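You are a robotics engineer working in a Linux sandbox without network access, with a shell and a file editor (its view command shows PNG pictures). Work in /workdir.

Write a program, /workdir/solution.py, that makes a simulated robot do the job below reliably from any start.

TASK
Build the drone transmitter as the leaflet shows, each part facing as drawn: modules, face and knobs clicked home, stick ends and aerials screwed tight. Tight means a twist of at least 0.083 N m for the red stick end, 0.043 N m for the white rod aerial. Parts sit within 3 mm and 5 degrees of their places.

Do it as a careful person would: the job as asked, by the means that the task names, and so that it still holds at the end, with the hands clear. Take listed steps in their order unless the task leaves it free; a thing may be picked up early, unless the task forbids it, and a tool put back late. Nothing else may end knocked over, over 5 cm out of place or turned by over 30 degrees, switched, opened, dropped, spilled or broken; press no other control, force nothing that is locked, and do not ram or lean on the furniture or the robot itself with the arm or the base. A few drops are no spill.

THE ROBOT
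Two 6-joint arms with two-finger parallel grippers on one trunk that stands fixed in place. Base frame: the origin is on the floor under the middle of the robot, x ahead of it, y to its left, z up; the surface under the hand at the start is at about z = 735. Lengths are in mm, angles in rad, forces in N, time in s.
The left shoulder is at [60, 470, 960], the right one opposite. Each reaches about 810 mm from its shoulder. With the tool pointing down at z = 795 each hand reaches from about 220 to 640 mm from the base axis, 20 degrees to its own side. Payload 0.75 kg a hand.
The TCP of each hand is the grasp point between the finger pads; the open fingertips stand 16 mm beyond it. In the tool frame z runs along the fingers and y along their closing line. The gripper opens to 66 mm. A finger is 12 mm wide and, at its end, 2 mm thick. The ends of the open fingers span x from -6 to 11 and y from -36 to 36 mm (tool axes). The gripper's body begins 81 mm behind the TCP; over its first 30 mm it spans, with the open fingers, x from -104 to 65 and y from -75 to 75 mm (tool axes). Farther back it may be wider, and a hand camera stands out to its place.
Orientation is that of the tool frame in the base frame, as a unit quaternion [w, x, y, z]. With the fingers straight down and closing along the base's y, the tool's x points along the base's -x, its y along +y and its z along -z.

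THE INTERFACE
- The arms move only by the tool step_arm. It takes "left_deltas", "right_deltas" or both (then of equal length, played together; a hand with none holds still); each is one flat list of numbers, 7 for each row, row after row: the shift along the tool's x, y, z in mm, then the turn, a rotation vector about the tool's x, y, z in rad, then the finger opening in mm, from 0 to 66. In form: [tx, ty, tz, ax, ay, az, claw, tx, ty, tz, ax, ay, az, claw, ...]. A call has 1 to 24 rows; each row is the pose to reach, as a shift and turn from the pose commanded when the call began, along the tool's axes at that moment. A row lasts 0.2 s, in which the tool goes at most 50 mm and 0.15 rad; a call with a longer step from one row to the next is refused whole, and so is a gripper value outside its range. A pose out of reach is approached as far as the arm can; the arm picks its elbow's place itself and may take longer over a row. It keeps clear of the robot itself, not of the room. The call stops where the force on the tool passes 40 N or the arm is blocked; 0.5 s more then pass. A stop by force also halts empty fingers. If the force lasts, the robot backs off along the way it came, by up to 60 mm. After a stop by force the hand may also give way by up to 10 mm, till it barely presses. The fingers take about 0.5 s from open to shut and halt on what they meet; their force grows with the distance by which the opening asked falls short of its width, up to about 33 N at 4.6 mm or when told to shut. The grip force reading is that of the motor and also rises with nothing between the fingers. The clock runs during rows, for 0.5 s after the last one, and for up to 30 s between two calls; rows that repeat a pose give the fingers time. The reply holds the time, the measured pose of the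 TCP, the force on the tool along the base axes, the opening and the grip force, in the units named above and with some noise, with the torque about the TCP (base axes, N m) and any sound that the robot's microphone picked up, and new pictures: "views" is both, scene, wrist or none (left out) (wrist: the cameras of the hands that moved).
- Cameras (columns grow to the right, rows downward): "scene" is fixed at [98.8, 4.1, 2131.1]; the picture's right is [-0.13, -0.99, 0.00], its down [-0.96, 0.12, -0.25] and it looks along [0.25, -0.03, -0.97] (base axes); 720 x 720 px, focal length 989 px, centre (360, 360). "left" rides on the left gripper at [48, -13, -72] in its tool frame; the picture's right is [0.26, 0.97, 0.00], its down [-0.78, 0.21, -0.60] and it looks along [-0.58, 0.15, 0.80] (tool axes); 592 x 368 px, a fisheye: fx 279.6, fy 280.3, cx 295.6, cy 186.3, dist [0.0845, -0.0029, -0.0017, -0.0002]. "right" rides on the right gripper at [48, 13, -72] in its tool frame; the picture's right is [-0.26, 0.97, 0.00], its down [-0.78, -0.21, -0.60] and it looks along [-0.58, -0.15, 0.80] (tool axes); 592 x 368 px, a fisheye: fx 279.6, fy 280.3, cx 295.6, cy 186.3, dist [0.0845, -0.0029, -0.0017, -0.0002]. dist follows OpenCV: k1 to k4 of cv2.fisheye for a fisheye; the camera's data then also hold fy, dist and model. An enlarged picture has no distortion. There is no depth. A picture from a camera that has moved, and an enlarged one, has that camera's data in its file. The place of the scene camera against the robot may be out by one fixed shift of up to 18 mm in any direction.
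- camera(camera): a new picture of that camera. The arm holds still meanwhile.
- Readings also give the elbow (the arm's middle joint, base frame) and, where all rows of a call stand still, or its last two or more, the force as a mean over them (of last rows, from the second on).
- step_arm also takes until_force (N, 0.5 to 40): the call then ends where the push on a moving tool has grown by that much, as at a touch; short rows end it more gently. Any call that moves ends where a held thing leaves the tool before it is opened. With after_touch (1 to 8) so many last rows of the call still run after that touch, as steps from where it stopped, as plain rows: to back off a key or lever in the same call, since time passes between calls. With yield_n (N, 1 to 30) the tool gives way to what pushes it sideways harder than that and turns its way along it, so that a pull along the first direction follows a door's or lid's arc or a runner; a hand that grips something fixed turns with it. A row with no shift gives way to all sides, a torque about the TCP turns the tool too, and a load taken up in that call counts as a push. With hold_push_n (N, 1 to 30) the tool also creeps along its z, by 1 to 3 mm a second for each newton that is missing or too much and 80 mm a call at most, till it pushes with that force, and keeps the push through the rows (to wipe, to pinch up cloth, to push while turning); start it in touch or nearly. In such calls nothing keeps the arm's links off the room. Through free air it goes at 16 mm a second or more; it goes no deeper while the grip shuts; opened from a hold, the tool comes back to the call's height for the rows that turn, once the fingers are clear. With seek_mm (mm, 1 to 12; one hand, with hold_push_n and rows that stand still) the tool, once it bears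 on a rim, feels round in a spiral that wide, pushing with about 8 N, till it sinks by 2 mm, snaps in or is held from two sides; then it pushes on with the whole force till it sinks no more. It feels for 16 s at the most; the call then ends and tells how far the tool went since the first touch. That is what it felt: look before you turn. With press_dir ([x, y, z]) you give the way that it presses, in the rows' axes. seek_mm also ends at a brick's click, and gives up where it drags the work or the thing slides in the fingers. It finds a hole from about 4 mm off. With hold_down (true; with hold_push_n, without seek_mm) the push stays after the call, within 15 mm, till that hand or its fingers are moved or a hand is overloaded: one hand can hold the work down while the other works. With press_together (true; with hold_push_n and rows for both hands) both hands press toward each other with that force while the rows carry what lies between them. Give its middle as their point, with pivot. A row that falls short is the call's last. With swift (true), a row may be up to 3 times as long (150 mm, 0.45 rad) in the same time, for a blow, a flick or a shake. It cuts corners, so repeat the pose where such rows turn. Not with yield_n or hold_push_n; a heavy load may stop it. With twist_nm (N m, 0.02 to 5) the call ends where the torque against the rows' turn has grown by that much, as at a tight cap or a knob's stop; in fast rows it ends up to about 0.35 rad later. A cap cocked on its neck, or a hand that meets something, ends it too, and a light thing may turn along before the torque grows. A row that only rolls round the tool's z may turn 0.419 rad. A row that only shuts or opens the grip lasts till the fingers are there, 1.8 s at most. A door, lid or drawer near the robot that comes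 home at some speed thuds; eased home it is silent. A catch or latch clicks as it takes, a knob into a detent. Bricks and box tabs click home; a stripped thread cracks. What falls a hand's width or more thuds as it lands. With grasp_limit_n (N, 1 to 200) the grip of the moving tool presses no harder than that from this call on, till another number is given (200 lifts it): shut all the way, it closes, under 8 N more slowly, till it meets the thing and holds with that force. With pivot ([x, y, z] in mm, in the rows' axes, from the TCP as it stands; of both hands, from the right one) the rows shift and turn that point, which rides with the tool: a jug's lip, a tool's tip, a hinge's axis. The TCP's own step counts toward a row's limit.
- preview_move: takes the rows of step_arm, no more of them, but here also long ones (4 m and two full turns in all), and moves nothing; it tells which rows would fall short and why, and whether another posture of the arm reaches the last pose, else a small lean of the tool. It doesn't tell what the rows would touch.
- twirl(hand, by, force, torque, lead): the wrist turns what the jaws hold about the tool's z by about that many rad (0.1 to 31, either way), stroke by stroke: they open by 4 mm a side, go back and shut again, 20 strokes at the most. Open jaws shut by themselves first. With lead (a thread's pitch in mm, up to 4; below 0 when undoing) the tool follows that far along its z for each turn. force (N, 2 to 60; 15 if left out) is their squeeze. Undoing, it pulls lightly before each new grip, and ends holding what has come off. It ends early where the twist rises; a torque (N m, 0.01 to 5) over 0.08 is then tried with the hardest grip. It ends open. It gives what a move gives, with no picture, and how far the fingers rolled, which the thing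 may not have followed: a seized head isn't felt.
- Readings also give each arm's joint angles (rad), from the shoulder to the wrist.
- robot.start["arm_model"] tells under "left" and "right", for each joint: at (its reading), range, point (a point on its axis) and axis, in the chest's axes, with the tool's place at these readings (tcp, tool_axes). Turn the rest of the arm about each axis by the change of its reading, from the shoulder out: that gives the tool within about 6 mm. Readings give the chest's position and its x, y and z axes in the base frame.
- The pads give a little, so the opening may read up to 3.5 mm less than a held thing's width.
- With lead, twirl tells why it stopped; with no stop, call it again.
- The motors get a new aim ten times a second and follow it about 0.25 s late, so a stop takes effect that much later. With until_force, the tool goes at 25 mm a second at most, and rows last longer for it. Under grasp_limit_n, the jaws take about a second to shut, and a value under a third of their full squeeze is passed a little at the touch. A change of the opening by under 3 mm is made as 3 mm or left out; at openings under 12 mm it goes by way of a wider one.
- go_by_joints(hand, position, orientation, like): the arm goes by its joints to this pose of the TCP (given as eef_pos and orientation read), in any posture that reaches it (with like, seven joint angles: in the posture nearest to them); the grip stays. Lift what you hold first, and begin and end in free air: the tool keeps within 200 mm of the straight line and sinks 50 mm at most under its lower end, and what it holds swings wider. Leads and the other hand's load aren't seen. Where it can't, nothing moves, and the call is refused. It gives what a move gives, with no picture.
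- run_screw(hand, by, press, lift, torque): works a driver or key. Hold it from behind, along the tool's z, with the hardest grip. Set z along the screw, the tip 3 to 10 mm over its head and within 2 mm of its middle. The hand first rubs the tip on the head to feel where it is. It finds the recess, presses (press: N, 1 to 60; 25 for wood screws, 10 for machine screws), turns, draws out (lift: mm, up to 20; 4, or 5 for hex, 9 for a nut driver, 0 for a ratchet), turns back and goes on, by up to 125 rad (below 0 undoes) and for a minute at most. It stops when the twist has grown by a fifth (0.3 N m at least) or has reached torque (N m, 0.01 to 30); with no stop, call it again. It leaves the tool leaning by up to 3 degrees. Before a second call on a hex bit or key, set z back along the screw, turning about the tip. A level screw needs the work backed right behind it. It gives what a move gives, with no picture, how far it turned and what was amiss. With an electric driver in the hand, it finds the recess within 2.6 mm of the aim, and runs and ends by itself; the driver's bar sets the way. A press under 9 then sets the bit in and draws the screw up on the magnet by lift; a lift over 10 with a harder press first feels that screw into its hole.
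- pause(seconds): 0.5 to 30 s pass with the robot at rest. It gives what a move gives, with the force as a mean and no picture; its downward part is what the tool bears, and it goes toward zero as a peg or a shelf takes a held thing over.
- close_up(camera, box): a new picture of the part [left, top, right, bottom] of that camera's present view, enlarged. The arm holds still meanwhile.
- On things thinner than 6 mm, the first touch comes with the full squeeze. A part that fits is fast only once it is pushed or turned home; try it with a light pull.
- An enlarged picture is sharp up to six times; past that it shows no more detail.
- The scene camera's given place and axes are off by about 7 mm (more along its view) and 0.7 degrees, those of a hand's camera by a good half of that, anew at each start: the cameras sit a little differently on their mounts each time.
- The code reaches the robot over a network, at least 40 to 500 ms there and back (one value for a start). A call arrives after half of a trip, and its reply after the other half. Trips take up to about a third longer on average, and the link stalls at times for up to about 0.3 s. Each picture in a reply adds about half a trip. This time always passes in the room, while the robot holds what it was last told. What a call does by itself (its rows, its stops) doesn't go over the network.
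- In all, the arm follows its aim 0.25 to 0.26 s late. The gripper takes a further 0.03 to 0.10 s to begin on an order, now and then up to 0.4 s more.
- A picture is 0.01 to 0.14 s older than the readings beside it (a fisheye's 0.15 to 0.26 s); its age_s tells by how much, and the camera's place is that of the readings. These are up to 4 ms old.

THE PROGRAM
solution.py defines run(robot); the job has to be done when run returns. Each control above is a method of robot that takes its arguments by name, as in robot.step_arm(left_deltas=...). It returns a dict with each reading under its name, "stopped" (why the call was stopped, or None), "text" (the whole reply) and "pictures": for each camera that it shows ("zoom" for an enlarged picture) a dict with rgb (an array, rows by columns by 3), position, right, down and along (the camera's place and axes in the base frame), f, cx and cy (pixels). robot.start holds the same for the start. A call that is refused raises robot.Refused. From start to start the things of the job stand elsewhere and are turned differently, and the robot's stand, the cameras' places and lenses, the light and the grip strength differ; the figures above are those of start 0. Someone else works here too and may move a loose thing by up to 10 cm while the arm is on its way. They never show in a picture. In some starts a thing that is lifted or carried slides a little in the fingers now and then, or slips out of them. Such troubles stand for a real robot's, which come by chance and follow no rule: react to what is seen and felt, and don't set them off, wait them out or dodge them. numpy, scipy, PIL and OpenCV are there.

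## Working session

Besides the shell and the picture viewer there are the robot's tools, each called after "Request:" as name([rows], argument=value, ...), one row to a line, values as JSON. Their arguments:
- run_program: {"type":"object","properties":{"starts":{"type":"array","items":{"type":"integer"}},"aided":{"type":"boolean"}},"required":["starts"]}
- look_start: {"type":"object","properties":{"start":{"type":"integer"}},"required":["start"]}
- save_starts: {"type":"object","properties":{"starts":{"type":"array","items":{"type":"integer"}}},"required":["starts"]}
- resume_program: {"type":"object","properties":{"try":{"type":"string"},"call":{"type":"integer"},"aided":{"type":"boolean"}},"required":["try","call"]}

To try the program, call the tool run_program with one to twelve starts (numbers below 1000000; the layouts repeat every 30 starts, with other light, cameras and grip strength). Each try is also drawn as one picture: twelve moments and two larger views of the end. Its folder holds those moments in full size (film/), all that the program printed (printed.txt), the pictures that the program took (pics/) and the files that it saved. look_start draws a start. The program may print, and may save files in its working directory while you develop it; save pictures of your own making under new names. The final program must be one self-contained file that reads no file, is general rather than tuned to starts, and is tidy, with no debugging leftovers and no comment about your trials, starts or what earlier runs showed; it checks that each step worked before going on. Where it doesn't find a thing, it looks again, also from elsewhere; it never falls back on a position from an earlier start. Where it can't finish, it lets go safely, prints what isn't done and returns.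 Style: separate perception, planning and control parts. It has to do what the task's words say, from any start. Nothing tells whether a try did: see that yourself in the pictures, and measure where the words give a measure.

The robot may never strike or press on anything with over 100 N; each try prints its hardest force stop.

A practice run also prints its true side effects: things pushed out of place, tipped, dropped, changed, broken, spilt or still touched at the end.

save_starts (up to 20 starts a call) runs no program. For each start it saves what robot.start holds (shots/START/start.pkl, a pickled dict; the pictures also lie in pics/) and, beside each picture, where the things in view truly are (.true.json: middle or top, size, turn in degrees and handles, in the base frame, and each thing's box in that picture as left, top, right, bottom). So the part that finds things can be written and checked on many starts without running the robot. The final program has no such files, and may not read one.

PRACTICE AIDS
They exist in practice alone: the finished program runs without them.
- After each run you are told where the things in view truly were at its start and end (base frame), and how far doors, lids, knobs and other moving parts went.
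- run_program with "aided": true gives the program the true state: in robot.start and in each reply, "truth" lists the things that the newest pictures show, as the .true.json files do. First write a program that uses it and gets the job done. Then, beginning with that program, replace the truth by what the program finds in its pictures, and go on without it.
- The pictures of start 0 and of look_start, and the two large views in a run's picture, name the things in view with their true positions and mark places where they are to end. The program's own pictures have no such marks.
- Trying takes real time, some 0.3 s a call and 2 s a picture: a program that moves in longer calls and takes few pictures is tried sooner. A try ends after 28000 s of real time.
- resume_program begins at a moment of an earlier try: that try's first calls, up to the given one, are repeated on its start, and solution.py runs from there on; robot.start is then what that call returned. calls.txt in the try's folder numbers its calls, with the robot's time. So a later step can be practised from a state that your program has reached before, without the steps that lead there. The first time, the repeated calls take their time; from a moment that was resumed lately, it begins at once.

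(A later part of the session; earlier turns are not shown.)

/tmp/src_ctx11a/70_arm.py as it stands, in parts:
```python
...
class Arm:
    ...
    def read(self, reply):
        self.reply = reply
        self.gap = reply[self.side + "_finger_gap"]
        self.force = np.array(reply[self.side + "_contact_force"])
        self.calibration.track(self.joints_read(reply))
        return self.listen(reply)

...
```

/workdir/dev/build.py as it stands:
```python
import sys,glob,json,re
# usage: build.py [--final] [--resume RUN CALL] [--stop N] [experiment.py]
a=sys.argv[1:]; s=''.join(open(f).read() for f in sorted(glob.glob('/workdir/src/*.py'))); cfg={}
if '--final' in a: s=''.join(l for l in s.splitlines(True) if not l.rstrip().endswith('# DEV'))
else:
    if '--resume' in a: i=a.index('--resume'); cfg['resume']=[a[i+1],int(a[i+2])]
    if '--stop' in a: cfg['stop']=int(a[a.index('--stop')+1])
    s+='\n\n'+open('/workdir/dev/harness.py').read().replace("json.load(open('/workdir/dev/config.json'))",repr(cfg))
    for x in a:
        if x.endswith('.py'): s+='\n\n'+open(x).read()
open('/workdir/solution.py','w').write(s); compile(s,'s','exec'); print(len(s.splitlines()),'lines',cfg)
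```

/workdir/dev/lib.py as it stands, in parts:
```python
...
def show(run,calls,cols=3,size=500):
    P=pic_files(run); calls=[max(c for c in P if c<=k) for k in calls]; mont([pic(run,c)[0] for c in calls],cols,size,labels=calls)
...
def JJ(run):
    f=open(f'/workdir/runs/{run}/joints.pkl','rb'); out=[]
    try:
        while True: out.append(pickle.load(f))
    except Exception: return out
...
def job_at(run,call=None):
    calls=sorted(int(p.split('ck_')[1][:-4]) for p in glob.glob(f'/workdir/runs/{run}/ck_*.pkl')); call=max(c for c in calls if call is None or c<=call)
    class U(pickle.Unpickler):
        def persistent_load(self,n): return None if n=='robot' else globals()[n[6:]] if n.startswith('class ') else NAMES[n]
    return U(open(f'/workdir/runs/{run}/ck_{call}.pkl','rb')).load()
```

```bash
cd /workdir && cat src/70_arm.py
```

```text
# =============================================================================
# Control: one arm with its gripper and camera
# =============================================================================

ROW_SHIFT, ROW_TURN, MOST_ROWS = 45.0, 0.135, 24
REST_ROWS = 2  # the arm trails its aim, and a picture is older than its readings
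# A joint's aim less its reading: in the middle of its friction, and how much more it takes to slide it.
# The second rows are for each unit of the hand's lever about the shoulder.
DROOP = 1e-3 * np.array([[0.5, -2.4, -4.4, 0, 0, 0], [0, -14.5, -1, 0, 0, 0]])
FRICTION = 1e-3 * np.array([[3, 12.2, 6.5, 3.5, 3.5, 2.5], [0, 5.6, 0, 0, 0, 0]])
GIVE = 1e-3 / np.array([110, 200, 250, 30, 55, 20])  # rad of lead for each N mm of torque
POSE_WEIGHTS = np.array([1, 1, 1, 45, 45, 45])  # mm that count as much as a mm or a rad of error
WIDE_BOX = [86, 0, 506, 368]


class Arm:
    """Moves the tool to true poses in spite of soft joints that stick."""

    def __init__(self, robot, side):
        start = robot.start
        self.robot, self.side = robot, side
        self.chain = Chain(start["arm_model"][side], np.array(start["chest position"]))
        self.lens = start["pictures"][side]
        self.calibration = Calibration(self.chain, self.joints_read(start))
        self.clicked = False  # whether something has been heard to snap home
        self.read(start)
        self.mount = self.stated_mount = inverse(self.chain.forward(self.q)) @ View(self.lens).read
        self.load, self.grasp = None, None  # the thing in the fingers, and its pose in the tool's frame
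        self.bias = np.zeros(6)  # what the joints have lately needed beyond their usual lead
        self.aim = self.aim_for(self.q)  # the joints as commanded
        self.opening = FULL_GAP
        self.failures = []  # poses of the tool at which something went wrong
        self.mat_colour = View(self.lens).mat_colour

    @property
    def q(self):
        return self.calibration.q

    @property
    def tool(self):
        return self.calibration.tool(self.q)

    @property
    def foot(self):
        """The middle of the load's underside, in the tool's frame."""
        return self.grasp[:3, 3]

    def joints_read(self, reply):
        w, x, y, z = reply[self.side + "_orientation"]
        return self.chain.refine(np.array(reply[self.side + "_joint angles"])[MOVING_JOINTS] * self.chain.signs,
                                 pose(reply[self.side + "_eef_pos"], Rotation.from_quat([x, y, z, w]).as_matrix()))

    def read(self, reply):
        self.reply = reply
        self.gap = reply[self.side + "_finger_gap"]
        self.force = np.array(reply[self.side + "_contact_force"])
        self.calibration.track(self.joints_read(reply))
        return self.listen(reply)

    def listen(self, reply):
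        self.clicked |= any(line.startswith("heard") and ("snap" in line or "click" in line)
                            for line in reply["text"].splitlines())
        return reply

    def aim_for(self, q, step=0.0):
        """The aim at which the joints end a step at q; those with no step are left in the middle of their friction."""
        lever = (1, self.chain.load(q)[1])
        return q + lever @ DROOP + np.sign(step) * (np.abs(step) > 0.0012) * (lever @ FRICTION) + self.bias

    def fix_aim(self):
        """Commands the present aim as an absolute pose, so that it is known exactly again. For free air only."""
        T, like = self.chain.forward(self.aim), np.zeros(7)
        like[MOVING_JOINTS] = self.aim * self.chain.signs
        with suppress(self.robot.Refused):
            orientation = np.roll(Rotation.from_matrix(T[:3, :3]).as_quat(), 1).tolist()
            self.read(self.robot.go_by_joints(
                hand=self.side, position=T[:3, 3].tolist(), orientation=orientation, like=like.tolist()))

    def send(self, poses, **options):
        """One call with rows through these poses, which are given as the readings give them; False if it fell short."""
        back = inverse(self.chain.forward(self.aim))
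        rows = [[*(back @ T)[:3, 3], *rotvec(back @ T), self.opening] for T in poses]
        reply = self.read(self.robot.step_arm(**{self.side + "_deltas": np.ravel(rows).tolist()}, **options))
        done = not reply["stopped"] and not any("out of reach" in name for name in reply)
        self.aim = self.chain.joints(poses[-1]) if done else self.aim_for(self.q)
        return done

    def follow(self, aims, pace=1.0, **options):
        """Runs through joint aims in rows that are short enough; False if it was stopped."""
        poses, last = [], self.aim
        for aim in aims:
            step = difference(self.chain.forward(aim), self.chain.forward(last))
            turn = max(norm(step[3:]), np.abs(aim - last).max())
            count = int(1.1 * max(norm(step[:3]) / ROW_SHIFT, turn / ROW_TURN) / pace) + 1
            poses += [self.chain.forward(last + (aim - last) * k / count) for k in range(1, count + 1)]
            last = aim
        poses += poses[-1:] * REST_ROWS
        return all(self.send(poses[first:first + MOST_ROWS], **options) for first in range(0, len(poses), MOST_ROWS))

    def step_joints(self, step):
        """Moves the joints by a small step, and learns from how far they get."""
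        before = self.q
        done = self.follow([self.aim_for(before + step, step)])
        moved = self.q - before
        needed = np.where(np.abs(moved) > 0.002, self.aim - self.aim_for(self.q, moved), 0.004 * np.sign(step))
        self.bias = np.clip(self.bias + 0.35 * needed, -0.008, 0.008)
        return done

    def glide(self, poses, pace=1.0):
        """Moves through true poses of the tool; each joint's aim leads it by its friction."""
        goals = [self.q] + [self.calibration.joints(T) for T in poses]
        self.bias = self.bias / 2
        return self.follow([self.aim_for(goal, goal - last) for last, goal in zip(goals, goals[1:])], pace)

    def miss(self, T, point):
        """The nudge that a point of the tool lacks to its place under the pose T."""
        return difference(T @ pose(point), self.tool @ pose(point))

    def jacobian_at(self, point):
        return carried(self.tool[:3, 3], apply(self.tool, point)) @ self.calibration.jacobian()

    def settle(self, T, point=(0, 0, FINGERTIP), across=0.6, upright=1.5, turn=0.9 * DEG, yaw=0.9 * DEG):
        """Small steps until a point of the tool is in place; the light wrist takes the last of them."""
        weights = POSE_WEIGHTS * (1, 1, 0.3, 1, 1, 1)
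        for slack in 1 + np.maximum(np.arange(14) - 5, 0) / 6:
            miss = self.miss(T, point)
            if (np.r_[norm(miss[:2]), np.abs(miss[2:])] < slack * np.array([across, upright, turn, turn, yaw])).all():
                break
            J = self.jacobian_at(point)
            step = np.linalg.solve(J.T * weights ** 2 @ J + np.diag([1e3] * 3 + [1] * 3), J.T * weights ** 2 @ miss)
            heavy = J[:, :3] * step[:3]
            sideways = np.abs(step[0]) * norm(J[:2, 0]) > 0.5 * slack * turn * self.chain.hand
            in_plane = abs(miss[2]) > 0.8 * slack * upright or abs(step[1:3].sum() + step[4]) + abs(
                norm(heavy[:2, 1:].sum(1)) / self.chain.hand) > 0.7 * slack * turn
            step[:3] *= np.array([sideways, in_plane, in_plane]) & (np.abs(step[:3]) > 0.0012)
            light = J[:, 3:] * weights[:, None]
            step[3:] = np.linalg.solve(light.T @ light + np.eye(3), light.T @ (weights * (miss - J[:, :3] @ step[:3])))
            step[3:] *= np.abs(step[3:]) > np.array([0.55 * across / self.chain.hand] * 2 + [0.5 * yaw])
            before = self.q  # DEV
            if not self.step_joints(step):
                break
            log('    settle', miss, 'step', 1000 * step[None], 'got', 1000 * (self.q - before)[None], level=3)  # DEV

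    def press(self, goal, point, most, guided=0.0, enough=lambda: False):
        """Lowers a point of the tool toward its place, pushing with up to so many N where it is held up.

        Waist and elbow rest, and the push is shared out among the joints so that it acts straight down.
        Less than guided mm above its place, it lets the work steer it. Returns how far above its place it stays.
        """
        force, stalls, waits, height = 0.0, 0, 0, -self.miss(goal, point)[2]
        for _ in range(30):
            wanted = self.miss(goal, point) * (height > guided)
            waits = waits + 1 if norm(wanted[:2]) > 0.8 and force < 5 and waits < 2 else 0
            wanted[2], joints = (0, [3, 4, 5]) if waits else (-2, [1, 3, 4, 5])
            J, step = self.jacobian_at(point), np.zeros(6)
            step[joints] = np.linalg.lstsq(J[:, joints] * POSE_WEIGHTS[:, None], wanted * POSE_WEIGHTS, rcond=None)[0]
            start = self.aim_for(self.q, step) - force * GIVE * J[2]
            stopped = not self.follow([start, start + step])
            sunk, height = height + self.miss(goal, point)[2], -self.miss(goal, point)[2]
            log('  press f %.0f' % force, 'height %.1f' % height, 'miss', self.miss(goal, point), 'F', self.force, 'gap', self.gap, 'wait', waits, level=1)  # DEV
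            if not waits:
                stalls = stalls + 1 if force >= most and sunk < 0.3 else 0
                force = np.clip(force + (2 - sunk) * (0.9 if force < 3 else 2.5), -1, most)
            if stopped or enough() or height < -4 or stalls > (height > 1):
                break
        return height

    def wiggle(self):
        """Circles and twists the tool a little while it keeps up its push."""
        angles = np.linspace(0, 4 * np.pi, 17)
        ways = np.c_[np.zeros((17, 3)), np.sin(angles), np.cos(angles), np.sin(1.5 * angles)]
        self.follow(self.aim + 0.022 * np.sin(angles / 4)[:, None] * ways)

    def roll(self, spin, push=0.0):
        """Rolls the tool till its last joint reads spin, pushing with so many N; a load's foot keeps its place."""
        start = self.aim_for(self.q) - push * GIVE * self.calibration.jacobian()[2]
        aims = np.linspace(start, np.r_[start[:5], spin], int(abs(spin - start[5]) / (0.3 if push else 0.4)) + 2)
        if self.load is None:
            return self.send([self.chain.forward(aim) for aim in aims])
        feet = np.array([apply(self.chain.forward(aim), self.foot)[:2] for aim in aims])
        aims[:, 3:5] += np.linalg.solve(self.jacobian_at(self.foot)[:2, 3:5], (feet[0] - feet).T).T
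        return self.follow(aims)

    @property
    def twist(self):
        """The torque that holds against a roll of the tool."""
        return -np.array(self.reply[self.side + "_torque"]) @ self.tool[:3, 2]

    def relax(self, **options):
        self.follow([self.aim_for(self.q)], **options)

    def grip(self, opening, **options):
        self.opening = float(np.clip(opening, 0, FULL_GAP))
        self.relax(**options)

    def box_around(self, points, margin):
        """The box in the camera's own wide-angle picture that holds these points."""
        local = apply(inverse(self.tool @ self.mount), points)
        angle = np.arctan2(norm(local[:, :2]), local[:, 2])
        radius = angle * np.polyval([*self.lens["dist"][::-1], 1], angle ** 2) * self.lens["f"]
        pixels = unit(local[:, :2]) * radius[:, None] + (self.lens["cx"], self.lens["cy"])
        size = np.array(self.lens["rgb"].shape[1::-1])
        low, high = np.clip(pixels.min(0) - margin, 0, size), np.clip(pixels.max(0) + margin, 0, size)
        middle, half = np.clip((low + high) / 2, 30, size - 30), max((high - low).max() / 2, 32)
        return np.r_[np.maximum(middle - half, 0), np.minimum(middle + half, size)].astype(int).tolist()

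    def look(self, points=None, margin=12):
        """A wide view, which also improves the calibration, or an enlarged one of some points."""
        box = WIDE_BOX if points is None else self.box_around(points, margin)
        view = View(self.listen(self.robot.close_up(camera=self.side, box=box))["pictures"]["zoom"], self.mat_colour)
        self.calibration.track(self.chain.refine(self.q, view.read @ inverse(self.stated_mount)))
        view.hand = fingers_mesh(self.gap).moved(inverse(self.mount))
        view.T, cov = self.calibration.camera(self.mount)
        view.located = False
        if points is None:
            found = locate_on_grid(view, cov)
            if found:
                self.calibration.learn(self.mount, *found)
                view.T, view.located, self.mat_colour = self.tool @ self.mount, True, view.mat_colour
        if self.load:
            self.load.T = self.tool @ self.grasp
        return view

    def find_mount(self):
        """Sets the camera's true place on the gripper by the outline of the fingers; True if it is sure."""
        view = View(self.robot.close_up(camera=self.side, box=WIDE_BOX)["pictures"]["zoom"])
        view.T = self.stated_mount
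        fingers, best = fingers_mesh(self.gap), Estimate(np.eye(4), None)
        for shift in (0, -5, 5, 0):
            start = pose(best.T[:3, 3] + EZ * shift)
            found = fit(view, fingers, within(start, 3.5, 0.005), least_contrast=0.6)
            best = max(best, found, key=lambda estimate: estimate.support)
        self.mount = inverse(best.T) @ self.stated_mount
        return best.support > 0.7
```

```bash
cd /workdir && grep -c "board was not gripped" runs/03[68]_*/log.txt runs/042_*/log.txt | grep -v ":0"; grep -h "STOP\|passed its limit" runs/03[68]_*/log.txt runs/04[12]_*/log.txt | cut -c1-100; python3 dev/build.py dev/exp_drop.py
```

```text
runs/042_start103/log.txt:1
0 295 REPLY step_arm stopped in row 1 (right hand): the force on the tool passed its limit at 40 N (
2864 lines {}
```

Request:
run_program(starts=[2,4,7,10,11,13,15,18])

```text
start 2: the program ran to its end; ended at 847 s after 611 calls; force stops 0; side effects: none; picture: runs/043_start2/film.png
truly, at the start (base frame, mm): grey transmitter base middle [568.0, 11.0, 749.0], turned -164.0 degrees; green transmitter board middle [373.0, 8.0, 743.0], turned 26.0 degrees; teal transmitter battery middle [387.0, 337.0, 747.0], turned 101.0 degrees; control stick unit middle [673.0, 218.0, 762.0], turned 141.0 degrees; orange toggle switch unit middle [538.0, 261.0, 761.0], turned 128.0 degrees; silver vibration motor middle [365.0, -73.0, 748.0], turned -4.0 degrees; control stick unit middle [527.0, 412.0, 762.0], turned 71.0 degrees; orange toggle switch unit middle [280.0, 146.0, 761.0], turned 9.0 degrees; silver vibration motor middle [477.0, 137.0, 748.0], turned 170.0 degrees; blue display module middle [359.0, 257.0, 744.0], turned 145.0 degrees; silver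 radio module middle [304.0, 375.0, 744.0], turned -33.0 degrees; cream transmitter face middle [604.0, -230.0, 751.0], turned 6.0 degrees; red stick end middle [380.0, -152.0, 741.0], turned 170.0 degrees; yellow-topped knob middle [319.0, -78.0, 742.0], turned 107.0 degrees; white rod aerial middle [445.0, -321.0, 793.0], turned -95.0 degrees; red stick end middle [436.0, -74.0, 741.0], turned -106.0 degrees
truly, at the end (base frame, mm): grey transmitter base middle [373.0, -173.0, 749.0], turned -177.0 degrees; green transmitter board middle [373.0, -176.0, 749.0], turned -177.0 degrees; teal transmitter battery middle [369.0, -115.0, 753.0], turned -177.0 degrees; control stick unit middle [673.0, 218.0, 762.0], turned 141.0 degrees; orange toggle switch unit middle [538.0, 261.0, 761.0], turned 128.0 degrees; silver vibration motor middle [399.0, -478.0, 748.0], turned -34.0 degrees; control stick unit middle [527.0, 412.0, 762.0], turned 71.0 degrees; orange toggle switch unit middle [280.0, 146.0, 761.0], turned 9.0 degrees; silver vibration motor middle [477.0, 137.0, 748.0], turned 170.0 degrees; blue display module middle [359.0, 257.0, 744.0], turned 145.0 degrees; silver radio module middle [412.0, -165.0, 751.0], turned 89.0 degrees; cream transmitter face middle [604.0, -230.0, 751.0], turned 6.0 degrees; red stick end middle [320.0, -298.0, 741.0], turned -30.0 degrees; yellow-topped knob middle [318.0, -15.0, 742.0], turned 107.0 degrees; white rod aerial middle [445.0, -321.0, 793.0], turned -95.0 degrees; red stick end middle [519.0, -517.0, 741.0], turned 0.0 degrees
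stuck the radio module cannot be taken

start 4: the program ran to its end; ended at 3613 s after 2316 calls; force stops 3, the hardest at 42 N; side effects: none; picture: runs/043_start4/film.png
truly, at the start (base frame, mm): grey transmitter base middle [521.0, -138.0, 749.0], turned -88.0 degrees; green transmitter board middle [481.0, 14.0, 743.0], turned -88.0 degrees; teal transmitter battery middle [385.0, 137.0, 747.0], turned -104.0 degrees; control stick unit middle [390.0, -20.0, 762.0], turned 12.0 degrees; orange toggle switch unit middle [504.0, 206.0, 761.0], turned -60.0 degrees; silver vibration motor middle [620.0, 44.0, 748.0], turned 115.0 degrees; control stick unit middle [305.0, 139.0, 762.0], turned -28.0 degrees; orange toggle switch unit middle [318.0, -54.0, 761.0], turned -77.0 degrees; silver vibration motor middle [372.0, -112.0, 748.0], turned -168.0 degrees; blue display module middle [326.0, 245.0, 744.0], turned -122.0 degrees; silver radio module middle [573.0, 59.0, 744.0], turned -56.0 degrees; cream transmitter face middle [492.0, -362.0, 751.0], turned -111.0 degrees; red stick end middle [447.0, 102.0, 741.0], turned -55.0 degrees; yellow-topped knob middle [244.0, -35.0, 742.0], turned -152.0 degrees; white rod aerial middle [299.0, -393.0, 793.0], turned -113.0 degrees; red stick end middle [371.0, -533.0, 741.0], turned -37.0 degrees
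truly, at the end (base frame, mm): grey transmitter base middle [391.0, -188.0, 749.0], turned -88.0 degrees; green transmitter board middle [395.0, -187.0, 749.0], turned -88.0 degrees; teal transmitter battery middle [334.0, -189.0, 753.0], turned -88.0 degrees; control stick unit middle [387.0, -135.0, 768.0], turned 92.0 degrees; orange toggle switch unit middle [430.0, -130.0, 767.0], turned -88.0 degrees; silver vibration motor middle [336.0, -133.0, 754.0], turned 21.0 degrees; control stick unit middle [390.0, -239.0, 768.0], turned -88.0 degrees; orange toggle switch unit middle [420.0, -243.0, 764.0], turned -87.0 degrees; silver vibration motor middle [340.0, -245.0, 754.0], turned -134.0 degrees; blue display module middle [377.0, -188.0, 760.0], turned -88.0 degrees; silver radio module middle [414.0, -186.0, 759.0], turned -88.0 degrees; cream transmitter face middle [382.0, -187.0, 775.0], turned -87.0 degrees; red stick end middle [413.0, -227.0, 783.0], turned -1.0 degrees; yellow-topped knob middle [436.0, -211.0, 784.0], turned -39.0 degrees; white rod aerial middle [299.0, -393.0, 793.0], turned -113.0 degrees; red stick end middle [387.0, -135.0, 797.0], turned -132.0 degrees
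stuck the stick end is not where it was

start 7: the program ran to its end; ended at 3508 s after 2545 calls; force stops 0; side effects: remote kit aerial1 is still touched; picture: runs/043_start7/film.png
truly, at the start (base frame, mm): grey transmitter base middle [481.0, -85.0, 749.0], turned -92.0 degrees; green transmitter board middle [588.0, 353.0, 743.0], turned 62.0 degrees; teal transmitter battery middle [332.0, 18.0, 747.0], turned 143.0 degrees; control stick unit middle [448.0, 146.0, 762.0], turned -126.0 degrees; orange toggle switch unit middle [581.0, 258.0, 761.0], turned 10.0 degrees; silver vibration motor middle [335.0, -161.0, 748.0], turned -31.0 degrees; control stick unit middle [548.0, 54.0, 762.0], turned -57.0 degrees; orange toggle switch unit middle [281.0, 115.0, 761.0], turned 120.0 degrees; silver vibration motor middle [505.0, 223.0, 748.0], turned 142.0 degrees; blue display module middle [329.0, 274.0, 744.0], turned -65.0 degrees; silver radio module middle [532.0, 122.0, 744.0], turned 42.0 degrees; cream transmitter face middle [522.0, -315.0, 751.0], turned -82.0 degrees; red stick end middle [370.0, 159.0, 741.0], turned 120.0 degrees; yellow-topped knob middle [291.0, -391.0, 742.0], turned 154.0 degrees; white rod aerial middle [374.0, -239.0, 793.0], turned -97.0 degrees; red stick end middle [407.0, -350.0, 741.0], turned 79.0 degrees
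truly, at the end (base frame, mm): grey transmitter base middle [331.0, -475.0, 908.0], turned -109.0 degrees; green transmitter board middle [333.0, -476.0, 910.0], turned -109.0 degrees; teal transmitter battery middle [290.0, -450.0, 875.0], turned -109.0 degrees; control stick unit middle [299.0, -521.0, 904.0], turned 71.0 degrees; orange toggle switch unit middle [326.0, -543.0, 929.0], turned -109.0 degrees; control stick unit middle [331.0, -427.0, 935.0], turned 71.0 degrees; orange toggle switch unit middle [360.0, -442.0, 963.0], turned 71.0 degrees; silver vibration motor middle [309.0, -401.0, 895.0], turned 151.0 degrees; blue display module middle [313.0, -469.0, 907.0], turned -109.0 degrees; silver radio module middle [338.0, -485.0, 929.0], turned -109.0 degrees; cream transmitter face middle [308.0, -470.0, 918.0], turned -109.0 degrees; red stick end middle [279.0, -521.0, 925.0], turned -101.0 degrees; yellow-topped knob middle [343.0, -469.0, 966.0], turned 171.0 degrees; white rod aerial middle [861.0, -488.0, 742.0], turned 148.0 degrees; red stick end middle [311.0, -427.0, 956.0], turned -101.0 degrees; yellow-topped knob middle [326.0, -517.0, 949.0], turned -68.0 degrees
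stuck the aerial does not come down on the table

start 10: the program ran to its end; ended at 1923 s after 1552 calls; force stops 0; side effects: remote kit buzzer0 is still touched; remote kit buzzer1 is still touched; picture: runs/043_start10/film.png
truly, at the start (base frame, mm): grey transmitter base middle [520.0, -24.0, 749.0], turned -89.0 degrees; green transmitter board middle [598.0, 137.0, 743.0], turned 113.0 degrees; teal transmitter battery middle [504.0, 375.0, 747.0], turned 120.0 degrees; control stick unit middle [648.0, -30.0, 762.0], turned 168.0 degrees; orange toggle switch unit middle [477.0, 278.0, 761.0], turned 44.0 degrees; silver vibration motor middle [293.0, 197.0, 748.0], turned 22.0 degrees; control stick unit middle [365.0, 102.0, 762.0], turned 161.0 degrees; orange toggle switch unit middle [376.0, 203.0, 761.0], turned 20.0 degrees; silver vibration motor middle [328.0, -142.0, 748.0], turned -147.0 degrees; blue display module middle [678.0, 186.0, 744.0], turned -73.0 degrees; silver radio module middle [548.0, 270.0, 744.0], turned 171.0 degrees; cream transmitter face middle [535.0, -318.0, 751.0], turned 52.0 degrees; red stick end middle [334.0, 48.0, 741.0], turned -10.0 degrees; yellow-topped knob middle [478.0, 144.0, 742.0], turned -154.0 degrees; white rod aerial middle [379.0, -329.0, 793.0], turned -117.0 degrees; red stick end middle [369.0, -236.0, 741.0], turned 118.0 degrees
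truly, at the end (base frame, mm): grey transmitter base middle [433.0, -185.0, 749.0], turned -119.0 degrees; green transmitter board middle [436.0, -186.0, 749.0], turned -119.0 degrees; teal transmitter battery middle [382.0, -157.0, 753.0], turned -119.0 degrees; control stick unit middle [648.0, -30.0, 762.0], turned 168.0 degrees; orange toggle switch unit middle [477.0, 278.0, 761.0], turned 44.0 degrees; silver vibration motor middle [355.0, -470.0, 1005.0], turned -101.0 degrees; control stick unit middle [365.0, 102.0, 762.0], turned 161.0 degrees; orange toggle switch unit middle [376.0, 203.0, 761.0], turned 20.0 degrees; silver vibration motor middle [342.0, -469.0, 1021.0], turned -157.0 degrees; blue display module middle [420.0, -177.0, 760.0], turned -119.0 degrees; silver radio module middle [453.0, -195.0, 759.0], turned 61.0 degrees; cream transmitter face middle [535.0, -318.0, 751.0], turned 52.0 degrees; red stick end middle [334.0, 48.0, 741.0], turned -10.0 degrees; yellow-topped knob middle [478.0, 144.0, 742.0], turned -154.0 degrees; white rod aerial middle [379.0, -329.0, 793.0], turned -117.0 degrees; red stick end middle [337.0, -57.0, 741.0], turned -150.0 degrees
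stuck the arm was stopped

start 11: the program ran to its end; ended at 1418 s after 1006 calls; force stops 0; side effects: none; picture: runs/043_start11/film.png
truly, at the start (base frame, mm): grey transmitter base middle [581.0, -23.0, 749.0], turned 3.0 degrees; green transmitter board middle [654.0, 274.0, 743.0], turned 169.0 degrees; teal transmitter battery middle [441.0, 149.0, 747.0], turned 99.0 degrees; control stick unit middle [568.0, 109.0, 762.0], turned -9.0 degrees; orange toggle switch unit middle [305.0, 220.0, 761.0], turned 128.0 degrees; silver vibration motor middle [497.0, 316.0, 748.0], turned 104.0 degrees; control stick unit middle [362.0, 243.0, 762.0], turned 11.0 degrees; orange toggle switch unit middle [536.0, 190.0, 761.0], turned -133.0 degrees; silver vibration motor middle [452.0, 87.0, 748.0], turned -69.0 degrees; blue display module middle [485.0, 370.0, 744.0], turned 58.0 degrees; silver radio module middle [542.0, 349.0, 744.0], turned -75.0 degrees; cream transmitter face middle [377.0, -95.0, 751.0], turned 85.0 degrees; red stick end middle [385.0, 296.0, 741.0], turned 146.0 degrees; yellow-topped knob middle [341.0, -297.0, 742.0], turned 114.0 degrees; white rod aerial middle [465.0, -266.0, 793.0], turned -124.0 degrees; red stick end middle [352.0, -235.0, 741.0], turned 97.0 degrees
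truly, at the end (base frame, mm): grey transmitter base middle [383.0, -154.0, 749.0], turned 18.0 degrees; green transmitter board middle [382.0, -151.0, 749.0], turned 18.0 degrees; teal transmitter battery middle [401.0, -209.0, 753.0], turned 18.0 degrees; control stick unit middle [568.0, 109.0, 762.0], turned -9.0 degrees; orange toggle switch unit middle [305.0, 220.0, 761.0], turned 128.0 degrees; silver vibration motor middle [497.0, 316.0, 748.0], turned 104.0 degrees; control stick unit middle [362.0, 243.0, 762.0], turned 11.0 degrees; orange toggle switch unit middle [536.0, 190.0, 761.0], turned -133.0 degrees; silver vibration motor middle [335.0, -185.0, 749.0], turned -56.0 degrees; blue display module middle [388.0, -168.0, 760.0], turned 18.0 degrees; silver radio module middle [376.0, -133.0, 759.0], turned -162.0 degrees; cream transmitter face middle [478.0, -457.0, 751.0], turned 60.0 degrees; red stick end middle [385.0, 296.0, 741.0], turned 146.0 degrees; yellow-topped knob middle [341.0, -297.0, 742.0], turned 114.0 degrees; white rod aerial middle [465.0, -266.0, 793.0], turned -124.0 degrees; red stick end middle [577.0, -537.0, 741.0], turned 150.0 degrees
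stuck the motor cannot be found

start 13: the program ran to its end; ended at 510 s after 344 calls; force stops 0; side effects: none; picture: runs/043_start13/film.png
truly, at the start (base frame, mm): grey transmitter base middle [467.0, -116.0, 749.0], turned -94.0 degrees; green transmitter board middle [283.0, -139.0, 743.0], turned 67.0 degrees; teal transmitter battery middle [476.0, 206.0, 747.0], turned 36.0 degrees; control stick unit middle [415.0, 78.0, 762.0], turned -13.0 degrees; orange toggle switch unit middle [343.0, -13.0, 761.0], turned -5.0 degrees; silver vibration motor middle [548.0, 62.0, 748.0], turned -177.0 degrees; control stick unit middle [296.0, 93.0, 762.0], turned -172.0 degrees; orange toggle switch unit middle [303.0, -19.0, 761.0], turned 149.0 degrees; silver vibration motor middle [315.0, 193.0, 748.0], turned 152.0 degrees; blue display module middle [628.0, -55.0, 744.0], turned -162.0 degrees; silver radio module middle [477.0, 94.0, 744.0], turned 16.0 degrees; cream transmitter face middle [534.0, -374.0, 751.0], turned -179.0 degrees; red stick end middle [246.0, -69.0, 741.0], turned 105.0 degrees; yellow-topped knob middle [467.0, -254.0, 742.0], turned -31.0 degrees; white rod aerial middle [391.0, -453.0, 793.0], turned -95.0 degrees; red stick end middle [339.0, -231.0, 741.0], turned -106.0 degrees
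truly, at the end (base frame, mm): grey transmitter base middle [411.0, -200.0, 749.0], turned -109.0 degrees; green transmitter board middle [283.0, -139.0, 743.0], turned 67.0 degrees; teal transmitter battery middle [337.0, -41.0, 747.0], turned 166.0 degrees; control stick unit middle [415.0, 78.0, 762.0], turned -13.0 degrees; orange toggle switch unit middle [343.0, -13.0, 761.0], turned -5.0 degrees; silver vibration motor middle [548.0, 62.0, 748.0], turned -177.0 degrees; control stick unit middle [296.0, 93.0, 762.0], turned -172.0 degrees; orange toggle switch unit middle [302.0, -19.0, 761.0], turned 150.0 degrees; silver vibration motor middle [315.0, 193.0, 748.0], turned 152.0 degrees; blue display module middle [628.0, -55.0, 744.0], turned -162.0 degrees; silver radio module middle [477.0, 94.0, 744.0], turned 16.0 degrees; cream transmitter face middle [534.0, -374.0, 751.0], turned -179.0 degrees; red stick end middle [246.0, -69.0, 741.0], turned 105.0 degrees; yellow-topped knob middle [377.0, -358.0, 742.0], turned 0.0 degrees; white rod aerial middle [391.0, -453.0, 793.0], turned -95.0 degrees; red stick end middle [459.0, -659.0, 741.0], turned -30.0 degrees
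stuck the battery lies otherwise

start 15: the program ran to its end; ended at 3719 s after 2748 calls; force stops 0; side effects: none; picture: runs/043_start15/film.png
truly, at the start (base frame, mm): grey transmitter base middle [463.0, 49.0, 749.0], turned -86.0 degrees; green transmitter board middle [293.0, -17.0, 743.0], turned -39.0 degrees; teal transmitter battery middle [314.0, 166.0, 747.0], turned -169.0 degrees; control stick unit middle [443.0, 225.0, 762.0], turned -31.0 degrees; orange toggle switch unit middle [545.0, 362.0, 761.0], turned 15.0 degrees; silver vibration motor middle [306.0, 428.0, 748.0], turned -64.0 degrees; control stick unit middle [526.0, 209.0, 762.0], turned 14.0 degrees; orange toggle switch unit middle [298.0, 95.0, 761.0], turned 151.0 degrees; silver vibration motor middle [301.0, 388.0, 748.0], turned 171.0 degrees; blue display module middle [338.0, 312.0, 744.0], turned -44.0 degrees; silver radio module middle [585.0, 267.0, 744.0], turned 161.0 degrees; cream transmitter face middle [481.0, -163.0, 751.0], turned 7.0 degrees; red stick end middle [284.0, -147.0, 741.0], turned -107.0 degrees; yellow-topped knob middle [267.0, -270.0, 742.0], turned -164.0 degrees; white rod aerial middle [406.0, -282.0, 793.0], turned -86.0 degrees; red stick end middle [618.0, -48.0, 741.0], turned -11.0 degrees
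truly, at the end (base frame, mm): grey transmitter base middle [378.0, -137.0, 749.0], turned -130.0 degrees; green transmitter board middle [380.0, -140.0, 749.0], turned -130.0 degrees; teal transmitter battery middle [334.0, -100.0, 753.0], turned -130.0 degrees; control stick unit middle [398.0, -82.0, 776.0], turned -118.0 degrees; orange toggle switch unit middle [445.0, -121.0, 767.0], turned 50.0 degrees; silver vibration motor middle [373.0, -60.0, 754.0], turned -103.0 degrees; control stick unit middle [296.0, 3.0, 762.0], turned -120.0 degrees; orange toggle switch unit middle [373.0, -206.0, 767.0], turned 50.0 degrees; silver vibration motor middle [301.0, -146.0, 754.0], turned 170.0 degrees; blue display module middle [367.0, -128.0, 760.0], turned -130.0 degrees; silver radio module middle [395.0, -152.0, 759.0], turned 50.0 degrees; cream transmitter face middle [520.0, -457.0, 751.0], turned 0.0 degrees; red stick end middle [278.0, -218.0, 741.0], turned 120.0 degrees; yellow-topped knob middle [267.0, -270.0, 742.0], turned -164.0 degrees; white rod aerial middle [406.0, -282.0, 793.0], turned -86.0 degrees; red stick end middle [618.0, -48.0, 741.0], turned -11.0 degrees
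stuck one step takes too many moves

start 18: the program ran to its end; ended at 2884 s after 2240 calls; force stops 0; side effects: none; picture: runs/043_start18/film.png
truly, at the start (base frame, mm): grey transmitter base middle [587.0, -17.0, 749.0], turned 77.0 degrees; green transmitter board middle [601.0, 271.0, 743.0], turned 64.0 degrees; teal transmitter battery middle [352.0, 295.0, 747.0], turned 73.0 degrees; control stick unit middle [361.0, 96.0, 762.0], turned -13.0 degrees; orange toggle switch unit middle [447.0, 105.0, 761.0], turned 154.0 degrees; silver vibration motor middle [425.0, -61.0, 748.0], turned 160.0 degrees; control stick unit middle [428.0, 405.0, 762.0], turned 3.0 degrees; orange toggle switch unit middle [304.0, 113.0, 761.0], turned 7.0 degrees; silver vibration motor middle [288.0, -99.0, 748.0], turned -155.0 degrees; blue display module middle [512.0, 207.0, 744.0], turned -34.0 degrees; silver radio module middle [580.0, 143.0, 744.0], turned -74.0 degrees; cream transmitter face middle [579.0, -279.0, 751.0], turned -4.0 degrees; red stick end middle [325.0, -346.0, 741.0], turned 103.0 degrees; yellow-topped knob middle [453.0, -131.0, 742.0], turned 14.0 degrees; white rod aerial middle [423.0, -292.0, 793.0], turned -80.0 degrees; red stick end middle [347.0, 170.0, 741.0], turned 99.0 degrees
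truly, at the end (base frame, mm): grey transmitter base middle [397.0, -150.0, 749.0], turned 32.0 degrees; green transmitter board middle [395.0, -147.0, 749.0], turned 32.0 degrees; teal transmitter battery middle [428.0, -199.0, 753.0], turned 32.0 degrees; control stick unit middle [442.0, -124.0, 768.0], turned -148.0 degrees; orange toggle switch unit middle [327.0, -146.0, 767.0], turned 32.0 degrees; silver vibration motor middle [473.0, -165.0, 754.0], turned 137.0 degrees; control stick unit middle [354.0, -180.0, 768.0], turned 32.0 degrees; orange toggle switch unit middle [422.0, -86.0, 767.0], turned 32.0 degrees; silver vibration motor middle [378.0, -225.0, 754.0], turned 163.0 degrees; blue display module middle [404.0, -162.0, 760.0], turned 32.0 degrees; silver radio module middle [385.0, -131.0, 759.0], turned 32.0 degrees; cream transmitter face middle [402.0, -159.0, 772.0], turned 32.0 degrees; red stick end middle [354.0, -180.0, 797.0], turned -133.0 degrees; yellow-topped knob middle [398.0, -101.0, 782.0], turned -124.0 degrees; white rod aerial middle [393.0, -69.0, 807.0], turned 19.0 degrees; red stick end middle [442.0, -124.0, 797.0], turned -177.0 degrees
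built
```

```bash
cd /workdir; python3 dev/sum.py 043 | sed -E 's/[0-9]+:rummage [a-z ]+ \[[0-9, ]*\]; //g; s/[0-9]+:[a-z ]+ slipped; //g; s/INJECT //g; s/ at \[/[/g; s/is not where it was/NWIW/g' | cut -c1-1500
```

```text
043_start2 (2) 341:drop battery[-12.8 -120.7 66.4]; 429:forget base; 495:drop radio module[-14.1 -10.8 76.2]; 513:rummage [418.9 -165.6 749.7] [-0.0 1.0 0.1]; 513:radio module cannot be taken; 529:rummage [420.5 -166.5 746.3] [-0.0 1.0 -0.1]; 529:radio module cannot be taken; 545:rummage [420.2 -166.3 746.6] [0.0 1.0 -0.1]; 545:radio module cannot be taken; 561:rummage [420.1 -166.5 747.0] [-0.0 1.0 -0.1]; 561:radio module cannot be taken; 577:rummage [420.2 -166.2 746.9] [-0.0 1.0 -0.1]; 577:radio module cannot be taken; 593:rummage [420.2 -166.3 746.8] [-0.0 1.0 -0.1]; 593:radio module cannot be taken; 609:rummage [420.3 -166.8 746.7] [-0.1 1.0 -0.1]; 609:radio module cannot be taken; 609:STUCK the radio module cannot be taken; END 611 calls, t 847 cpu 82
043_start4 (18) 241:drop battery[-57.3 -46.5 76.8]; 255:rummage [340.4 -126.6 763.1] [-0.1 -0.0 1.0]; 283:rummage [349.4 -146.7 760.5] [0.0 -0.0 1.0]; 328:forget base; 496:drop radio module[-74.1 -2.3 78.8]; 514:rummage None; 518:rummage [384.2 -178.3 761.3] [0.2 -0.2 0.9]; 713:drop motor[-108.8 -54.5 79.7]; 937:toggle switch NWIW; 950:rummage None; 1015:drop toggle switch[-87.0 -24.6 72.1]; 1198:drop stick unit[-160.9 5.8 65.3]; 1320:forget base; 1407:drop face[82.7 66.7 81.7]; 1419:rummage [461.2 -263.6 776.8] [-0.0 -0.4 0.9]; 1540:WIGGLE; 1552:AGAIN; 1592:insp face s0.73 [0.5 -0.5 3.4|0.4 2.2 1.4]; 1592:push home face; 1612:STOP(the force on the tool passed its l); 1617:insp face s0.69 [0.3 0.4 2.6|-1.4 0.8 0.6]; 1617:push home face; 1636:STOP(the force on the tool passed its l); 1641:insp face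 s0.69 [0.2 0.4 2.7|-1.4 0.8 0.7]; 1641:push home face; 1658:STOP(the force on the tool passed its l); 1721:drop knob[4.2 36.9 88.9]; 1739:rummage [431.2 -199.6 781.5] [-0.9 0.4 -0.0]; 1954:insp stick end s0.53 [-0.6 -1.2 -3.5|1.6 -1.2 0.0]; 2060:drop stick end[87.1 48.1 91.3]; 2070:stick end lies otherwise; 2078:stick end lies otherwise; 2241:insp stick end s0.22 [-0.0 -1.8 3.6|0.6 0.2 0.0]; 2248:insp stick end s0.21 [0.3 0.3 0.9|-1.2 1.0 -0.0]; 2248:stick end does not sit in its place; 2255:stick end NWIW; 2271:rummage [419.5 -228.3 780.5] [-0.7 -0.7 -0.0]; 2271:stick end cannot be taken; 2287:rummage [394.0 -136.5 794.1] [-0.0 0.0 1.0]; 2294:stick end NWIW; 2310:rummage [393.8 -13
043_start7 (16) 190:drop battery[-106.2 -19.7 70.2]; 312:forget base; 465:drop radio module[-83.9 33.5 71.7]; 540:gone motor; 761:drop motor[-92.4 -58.0 104.0]; 762:<thud>; 1045:drop toggle switch[-114.2 37.9 70.7]; 1241:drop stick unit[-110.2 11.3 71.6]; 1370:forget base; 1414:drop face[52.8 -30.7 83.4]; 1428:rummage [491.9 -403.6 782.3] [-0.1 0.4 0.9]; 1568:drop knob[-31.9 45.4 83.8]; 1585:gone stick end; 1651:rummage [537.8 -313.5 780.1] [-1.0 0.1 0.0]; 1651:knob cannot be taken; 1667:rummage [538.0 -313.3 780.2] [-1.0 -0.0 0.0]; 1982:drop stick end[-1.7 19.8 94.0]; 2000:rummage [532.7 -355.9 794.9] [-0.0 0.0 1.0]; 2105:drop aerial[-15.8 54.6 130.0]; 2190:rummage None; 2220:rummage None; 2289:rummage [584.0 -300.0 806.3] [0.0 0.0 1.0]; 2307:base NWIW; 2343:aerial does not come down on table; 2381:aerial does not come down on table; 2408:aerial does not come down on table; 2443:aerial does not come down on table; 2471:aerial does not come down on table; 2507:aerial does not come down on table; 2507:STUCK the aerial does not come down on the table; END 2545 calls, t 3508 cpu 163
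043_start10 (5) 305:drop board[-36.6 -5.3 73.1]; 320:rummage [435.9 -153.0 752.7] [0.0 -0.0 1.0]; 378:radio module NWIW; 534:drop display module[-91.1 -51.5 80.6]; 581:display module lies otherwise; 676:forget base; 784:drop motor[26.3 -50.1 70.8]; 879:rummage None; 900:rummage None; 904:rummage None; 1035:rummage None; 1121:rummage [408.1 -119.6 754.7] [0.0 0.0 1.0]; 1240:WIGGLE; 1248:AGAIN; 1325:WIGGLE; 1333:AGAIN; 1439:WIGGLE; 1451:AGAIN; 1543:motor does not go in; 1544:arm was stopped; 1545:arm was stopped; 1546:arm was stopped; 1547:arm was stopped; 1548:arm was stopped; 1549:arm was stopped; 1549:STUCK the arm was stopped; END 1552 calls, t 1923 cpu 149
043_start11 (4) 230:drop battery[10.5 2.3 73.3]; 245:rummage [389.4 -151.1 752.5] [0.0 -0.1 -1.0]; 250:battery lies otherwise; 521:drop radio module[-1.0 151.3 66.3]; 722:drop motor[-25.9 9.8 74.3]; 740:rummage None; 1004:STUCK the motor cannot be found; END 1006 calls, t 1418 cpu 119
043_start13 (0) 235:drop battery[-86.6 -34.7 76.3]; 248:battery lies otherwise; 266:battery was not gripped well; 286:battery was not gripped well; 303:battery was not gripped well; 314:battery lies otherwise; 330:battery was not gripped well; 341:battery lies otherwise; 341:STUCK the battery lies otherwise; END 344 calls, t 510 cpu 32
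043_start15 (8) lacking ['board']; 270:drop battery[-15.2 -49.7 71.5]; 282:rummage [350.5 -90.0 766.1] [-0.2 1.0 -0.0]; 465:drop radio module[-41.3 -61.3 75.7]; 483:rummage [423.6 -101.5 749.1] [0.0 0.0 1.0]; 537:forget base; 700:drop motor[-51.2 -98.2 78.6]; 934:drop toggle switch[-82.5 2.1 71.0]; 951:rummage [409.7 -89.4 766.3] [-1.0 -0.1 -0.0]; 959:toggle switch NWIW; 975:rummage None; 1050:rummage None; 1175:rummage None; 1296:rummage [409.3 -96.1 748.8] [-1.0 -0.0 -0.1]; 1316:toggle switch was not gripped well; 1526:insp toggle switch s0.63 [-0.2 -0.3 2.7|0.2 0.1 0.2]; 1582:drop stick unit[-55.3 -11.1 71.6]; 1595:rummage None; 1599:rummage None; 1677:rummage [402.6 -82.3 751.9] [0.0 0.0 -1.0]; 2746:STUCK one step takes too many moves; END 2748 calls, t 3719 cpu 224
043_start18 (17) 267:drop battery[28.0 29.8 71.9]; 279:rummage [412.4 -119.9 765.7] [-0.0 0.1 1.0]; 471:drop radio module[25.8 113.2 77.3]; 490:rummage None; 644:drop motor[-66.6 -97.2 126.7]; 645:<thud>; 842:drop toggle switch[8.2 117.3 72.5]; 858:rummage None; 997:toggle switch NWIW; 1011:rummage None; 1015:rummage [355.1 -97.6 751.0] [-0.9 0.0 0.4]; 1089:forget base; 1148:stick unit NWIW; 1165:drop stick unit[-33.6 23.1 80.1]; 1180:rummage None; 1184:rummage None; 1264:rummage None; 1268:rummage None; 1346:rummage None; 1422:rummage [360.6 -195.9 764.9] [0.3 1.0 -0.0]; 1642:drop face[42.4 -63.8 129.7]; 1655:rummage [499.8 -203.6 764.0] [-0.1 0.1 1.0]; 1766:drop knob[20.2 95.4 93.5]; 1959:drop stick end[50.2 32.8 98.0]; 1977:rummage [431.8 -108.4 781.3] [0.0 -0.0 1.0]; 2075:drop aerial[30.3 21.6 87.0]; 2076:<thud>; 2095:rummage [293.2 -52.8 741.4] [-0.9 -0.4 -0.0]; 2095:aerial cannot be taken; 2228:forget base; END 2240 calls, t 2884 cpu 205
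```

```bash
cd /workdir && grep -E "inspect (radio|display|face|knob).*clicked False" runs/03[1-9]_*/log.txt runs/04*/log.txt | cut -c6-130; echo; W=200 dev/lg 043_start10 0 1540 1546 | head -8; echo; W=150 dev/lg 043_start13 1 235 341 | grep -v "press\|CHECK" | head -40; echo; W=150 dev/lg 043_start15 0 1677 1800 | grep -v CHECK | head
```

```text
031_start6/log.txt:0 584 inspect display module support 0.59 0.44 [0.9 1.4 2.1 | 1.1 -0.3 -1.7] clicked False
043_start4/log.txt:0 1592 inspect face support 0 0.73 [0.5 -0.5 3.4 | 0.4 2.2 1.4] clicked False
043_start4/log.txt:0 1617 inspect face support 0 0.69 [0.3 0.4 2.6 | -1.4 0.8 0.6] clicked False
043_start4/log.txt:0 1641 inspect face support 0 0.69 [0.2 0.4 2.7 | -1.4 0.8 0.7] clicked False

1543 SETBACK the motor does not go in
1543 leave motor [382.5 -77.5 735.0] 1.00
1544 SETBACK the arm was stopped
1544 leave motor [382.5 -77.5 735.0] 1.00
1545 SETBACK the arm was stopped
1545 leave motor [382.5 -77.5 735.0] 1.00
1546 SETBACK the arm was stopped
1546 leave motor [382.5 -77.5 735.0] 1.00

235 INJECT drop battery at [-86.6 -34.7 76.3]
237 SETBACK the battery slipped
241 blob [342.4 -40.9 745.0] 1827 battery [343.1 -40.7 746.7] -14.25
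241 take right battery [343.1 -40.7 746.7] lean 10 cost 5.5
245   locate battery [0.3 1.2 -0.7 | 0.1 0.0 -0.1]
248   locate battery [-0.3 -0.6 0.2 | 0.1 -0.6 179.9]
248 SETBACK the battery lies otherwise
251 take right battery [343.1 -40.1 746.2] lean 10 cost 5.7
256   locate battery [0.1 -0.4 -0.2 | 0.5 -0.0 0.3]
259   locate battery [-0.1 -0.1 0.0 | 0.0 0.0 -0.0]
262   at grip [0.3 0.6 -0.9 | 0.2 0.2 -0.1]
263   gap 60.9 of 58.0 [0.3 0.7 -1.1 | 0.3 0.2 -0.1]
266 SETBACK the battery was not gripped well
269 take right battery [343.1 -40.4 746.0] lean 11 cost 8.0
274   locate battery [-0.4 0.8 -0.0 | 0.1 -0.0 -0.1]
277   locate battery [-0.1 -0.6 0.3 | -0.3 0.0 -0.1]
282   at grip [0.3 -0.4 0.6 | 0.2 0.3 -0.5]
283   gap 61.2 of 58.0 [0.2 -0.8 0.2 | 0.1 0.3 -0.6]
286 SETBACK the battery was not gripped well
289 take right battery [342.6 -40.2 746.3] lean 10 cost 8.2
294   locate battery [-0.4 0.0 -0.3 | 0.3 0.0 0.4]
297   locate battery [-0.1 -0.1 -0.0 | -0.1 0.0 -0.0]
299   at grip [0.2 -0.1 0.3 | 0.1 0.2 -0.1]
300   gap 60.9 of 58.0 [-0.3 0.0 0.1 | 0.3 0.4 -0.1]
303 SETBACK the battery was not gripped well
306 take right battery [342.0 -40.3 746.0] lean 10 cost 10.5
311   locate battery [0.1 -0.2 0.4 | -0.1 0.1 -0.0]
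314   locate battery [0.2 0.1 0.4 | 0.6 -1.5 179.9]
314 SETBACK the battery lies otherwise
317 take right battery [342.4 -40.4 746.8] lean 10 cost 8.1
322   locate battery [0.0 -0.2 -0.7 | 0.1 -0.0 0.1]
325   locate battery [-0.1 -0.0 0.0 | 0.0 -0.1 0.0]
326   at grip [-0.5 -0.2 -0.8 | 0.0 0.1 -0.0]
327   gap 60.9 of 58.0 [-0.6 -0.2 -0.7 | -0.0 0.1 -0.0]
330 SETBACK the battery was not gripped well
333 take right battery [342.4 -40.6 746.1] lean 10 cost 8.4
338   locate battery [0.0 0.3 -0.3 | -0.1 0.0 -0.4]
341   locate battery [-0.0 0.1 0.4 | -0.7 0.6 -179.8]
341 SETBACK the battery lies otherwise
341 STUCK the battery lies otherwise

1677 rummage [402.6 -82.3 751.9] [0.0 0.0 -1.0]
1679 take left stick unit [530.1 207.1 762.4] lean 0 cost 0.0
1694 leave stick unit [302.5 2.5 735.0] 1.00
1719 take left stick unit [303.0 2.0 763.2] lean 0 cost 0.0
1735 leave stick unit [302.5 2.5 735.0] 1.00
1757 take left stick unit [302.5 1.6 763.2] lean 0 cost 0.0
1769 REPLY step_arm stopped in row 5 (left hand): the held thing left the tool; the commanded pose is now the measured one []
1769 SETBACK the stick unit slipped
1773 take left stick unit [304.6 9.3 763.2] lean 0 cost 0.0
1789 leave stick unit [302.5 2.5 735.0] 1.00
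```

```bash
cd /workdir && grep -n -A8 "def battery_mesh" src/25_parts.py; python3 - <<'E'
exec(open('/workdir/dev/lib.py').read())
J=[j for j in JJ('043_start10') if 1543<=j['call']<=1545]
for j in J: print(j['call'],j['stopped'],j['by'],len(j['way']),j['before'],j['way'][0],j['way'][-1],j['q'])
job=job_at('043_start10',1543); c=job.fitter.chain; print(c.low,c.high)
show('043_start11',[726,740,815,820,825,830],3,330)
E
```

```text
39:def battery_mesh():
40-    return join(box(29, 14.95, 0, 23.5, "teal", 3, 3), box(5.3, 15, 0, 23.6, "red", 3, 3).at(23.75),
41-                patch(20.1, 10.2, 23.6, "white").at(-4.9))
42-
43-
44-def board_mesh():
45-    under, top = 8.4, 9.9
46-    foot = join(lathe([(3.6, 0), (3.6, under)], "brass", bottom="brass", facets=12),
47-                lathe([(3.6, top + 0.03), (1.7, top + 0.03)], "brass", top="bore", facets=12))
1544 None ['go', 'glide', 'follow', '<genexpr>', 'send'] 19 [ 0.89  1.03  1.17 -0.3   1.67 -0.31] [ 0.89  0.97  1.18 -0.31  1.7  -0.32] [0.73 1.4  0.21 0.52 2.17 0.77] [0.74 1.22 0.46 0.45 2.11 0.68]
1545 None ['go', 'glide', 'follow', '<genexpr>', 'send'] 7 [0.73 1.4  0.21 0.52 2.17 0.77] [0.73 1.31 0.27 0.52 2.17 0.78] [0.71 1.48 0.2  0.56 2.12 0.81] [0.74 1.21 0.39 0.48 2.16 0.73]
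[-3.05 -1.82  0.03 -3.05 -1.83 -3.05] [3.05 1.22 3.11 3.05 2.2  3.05]
```

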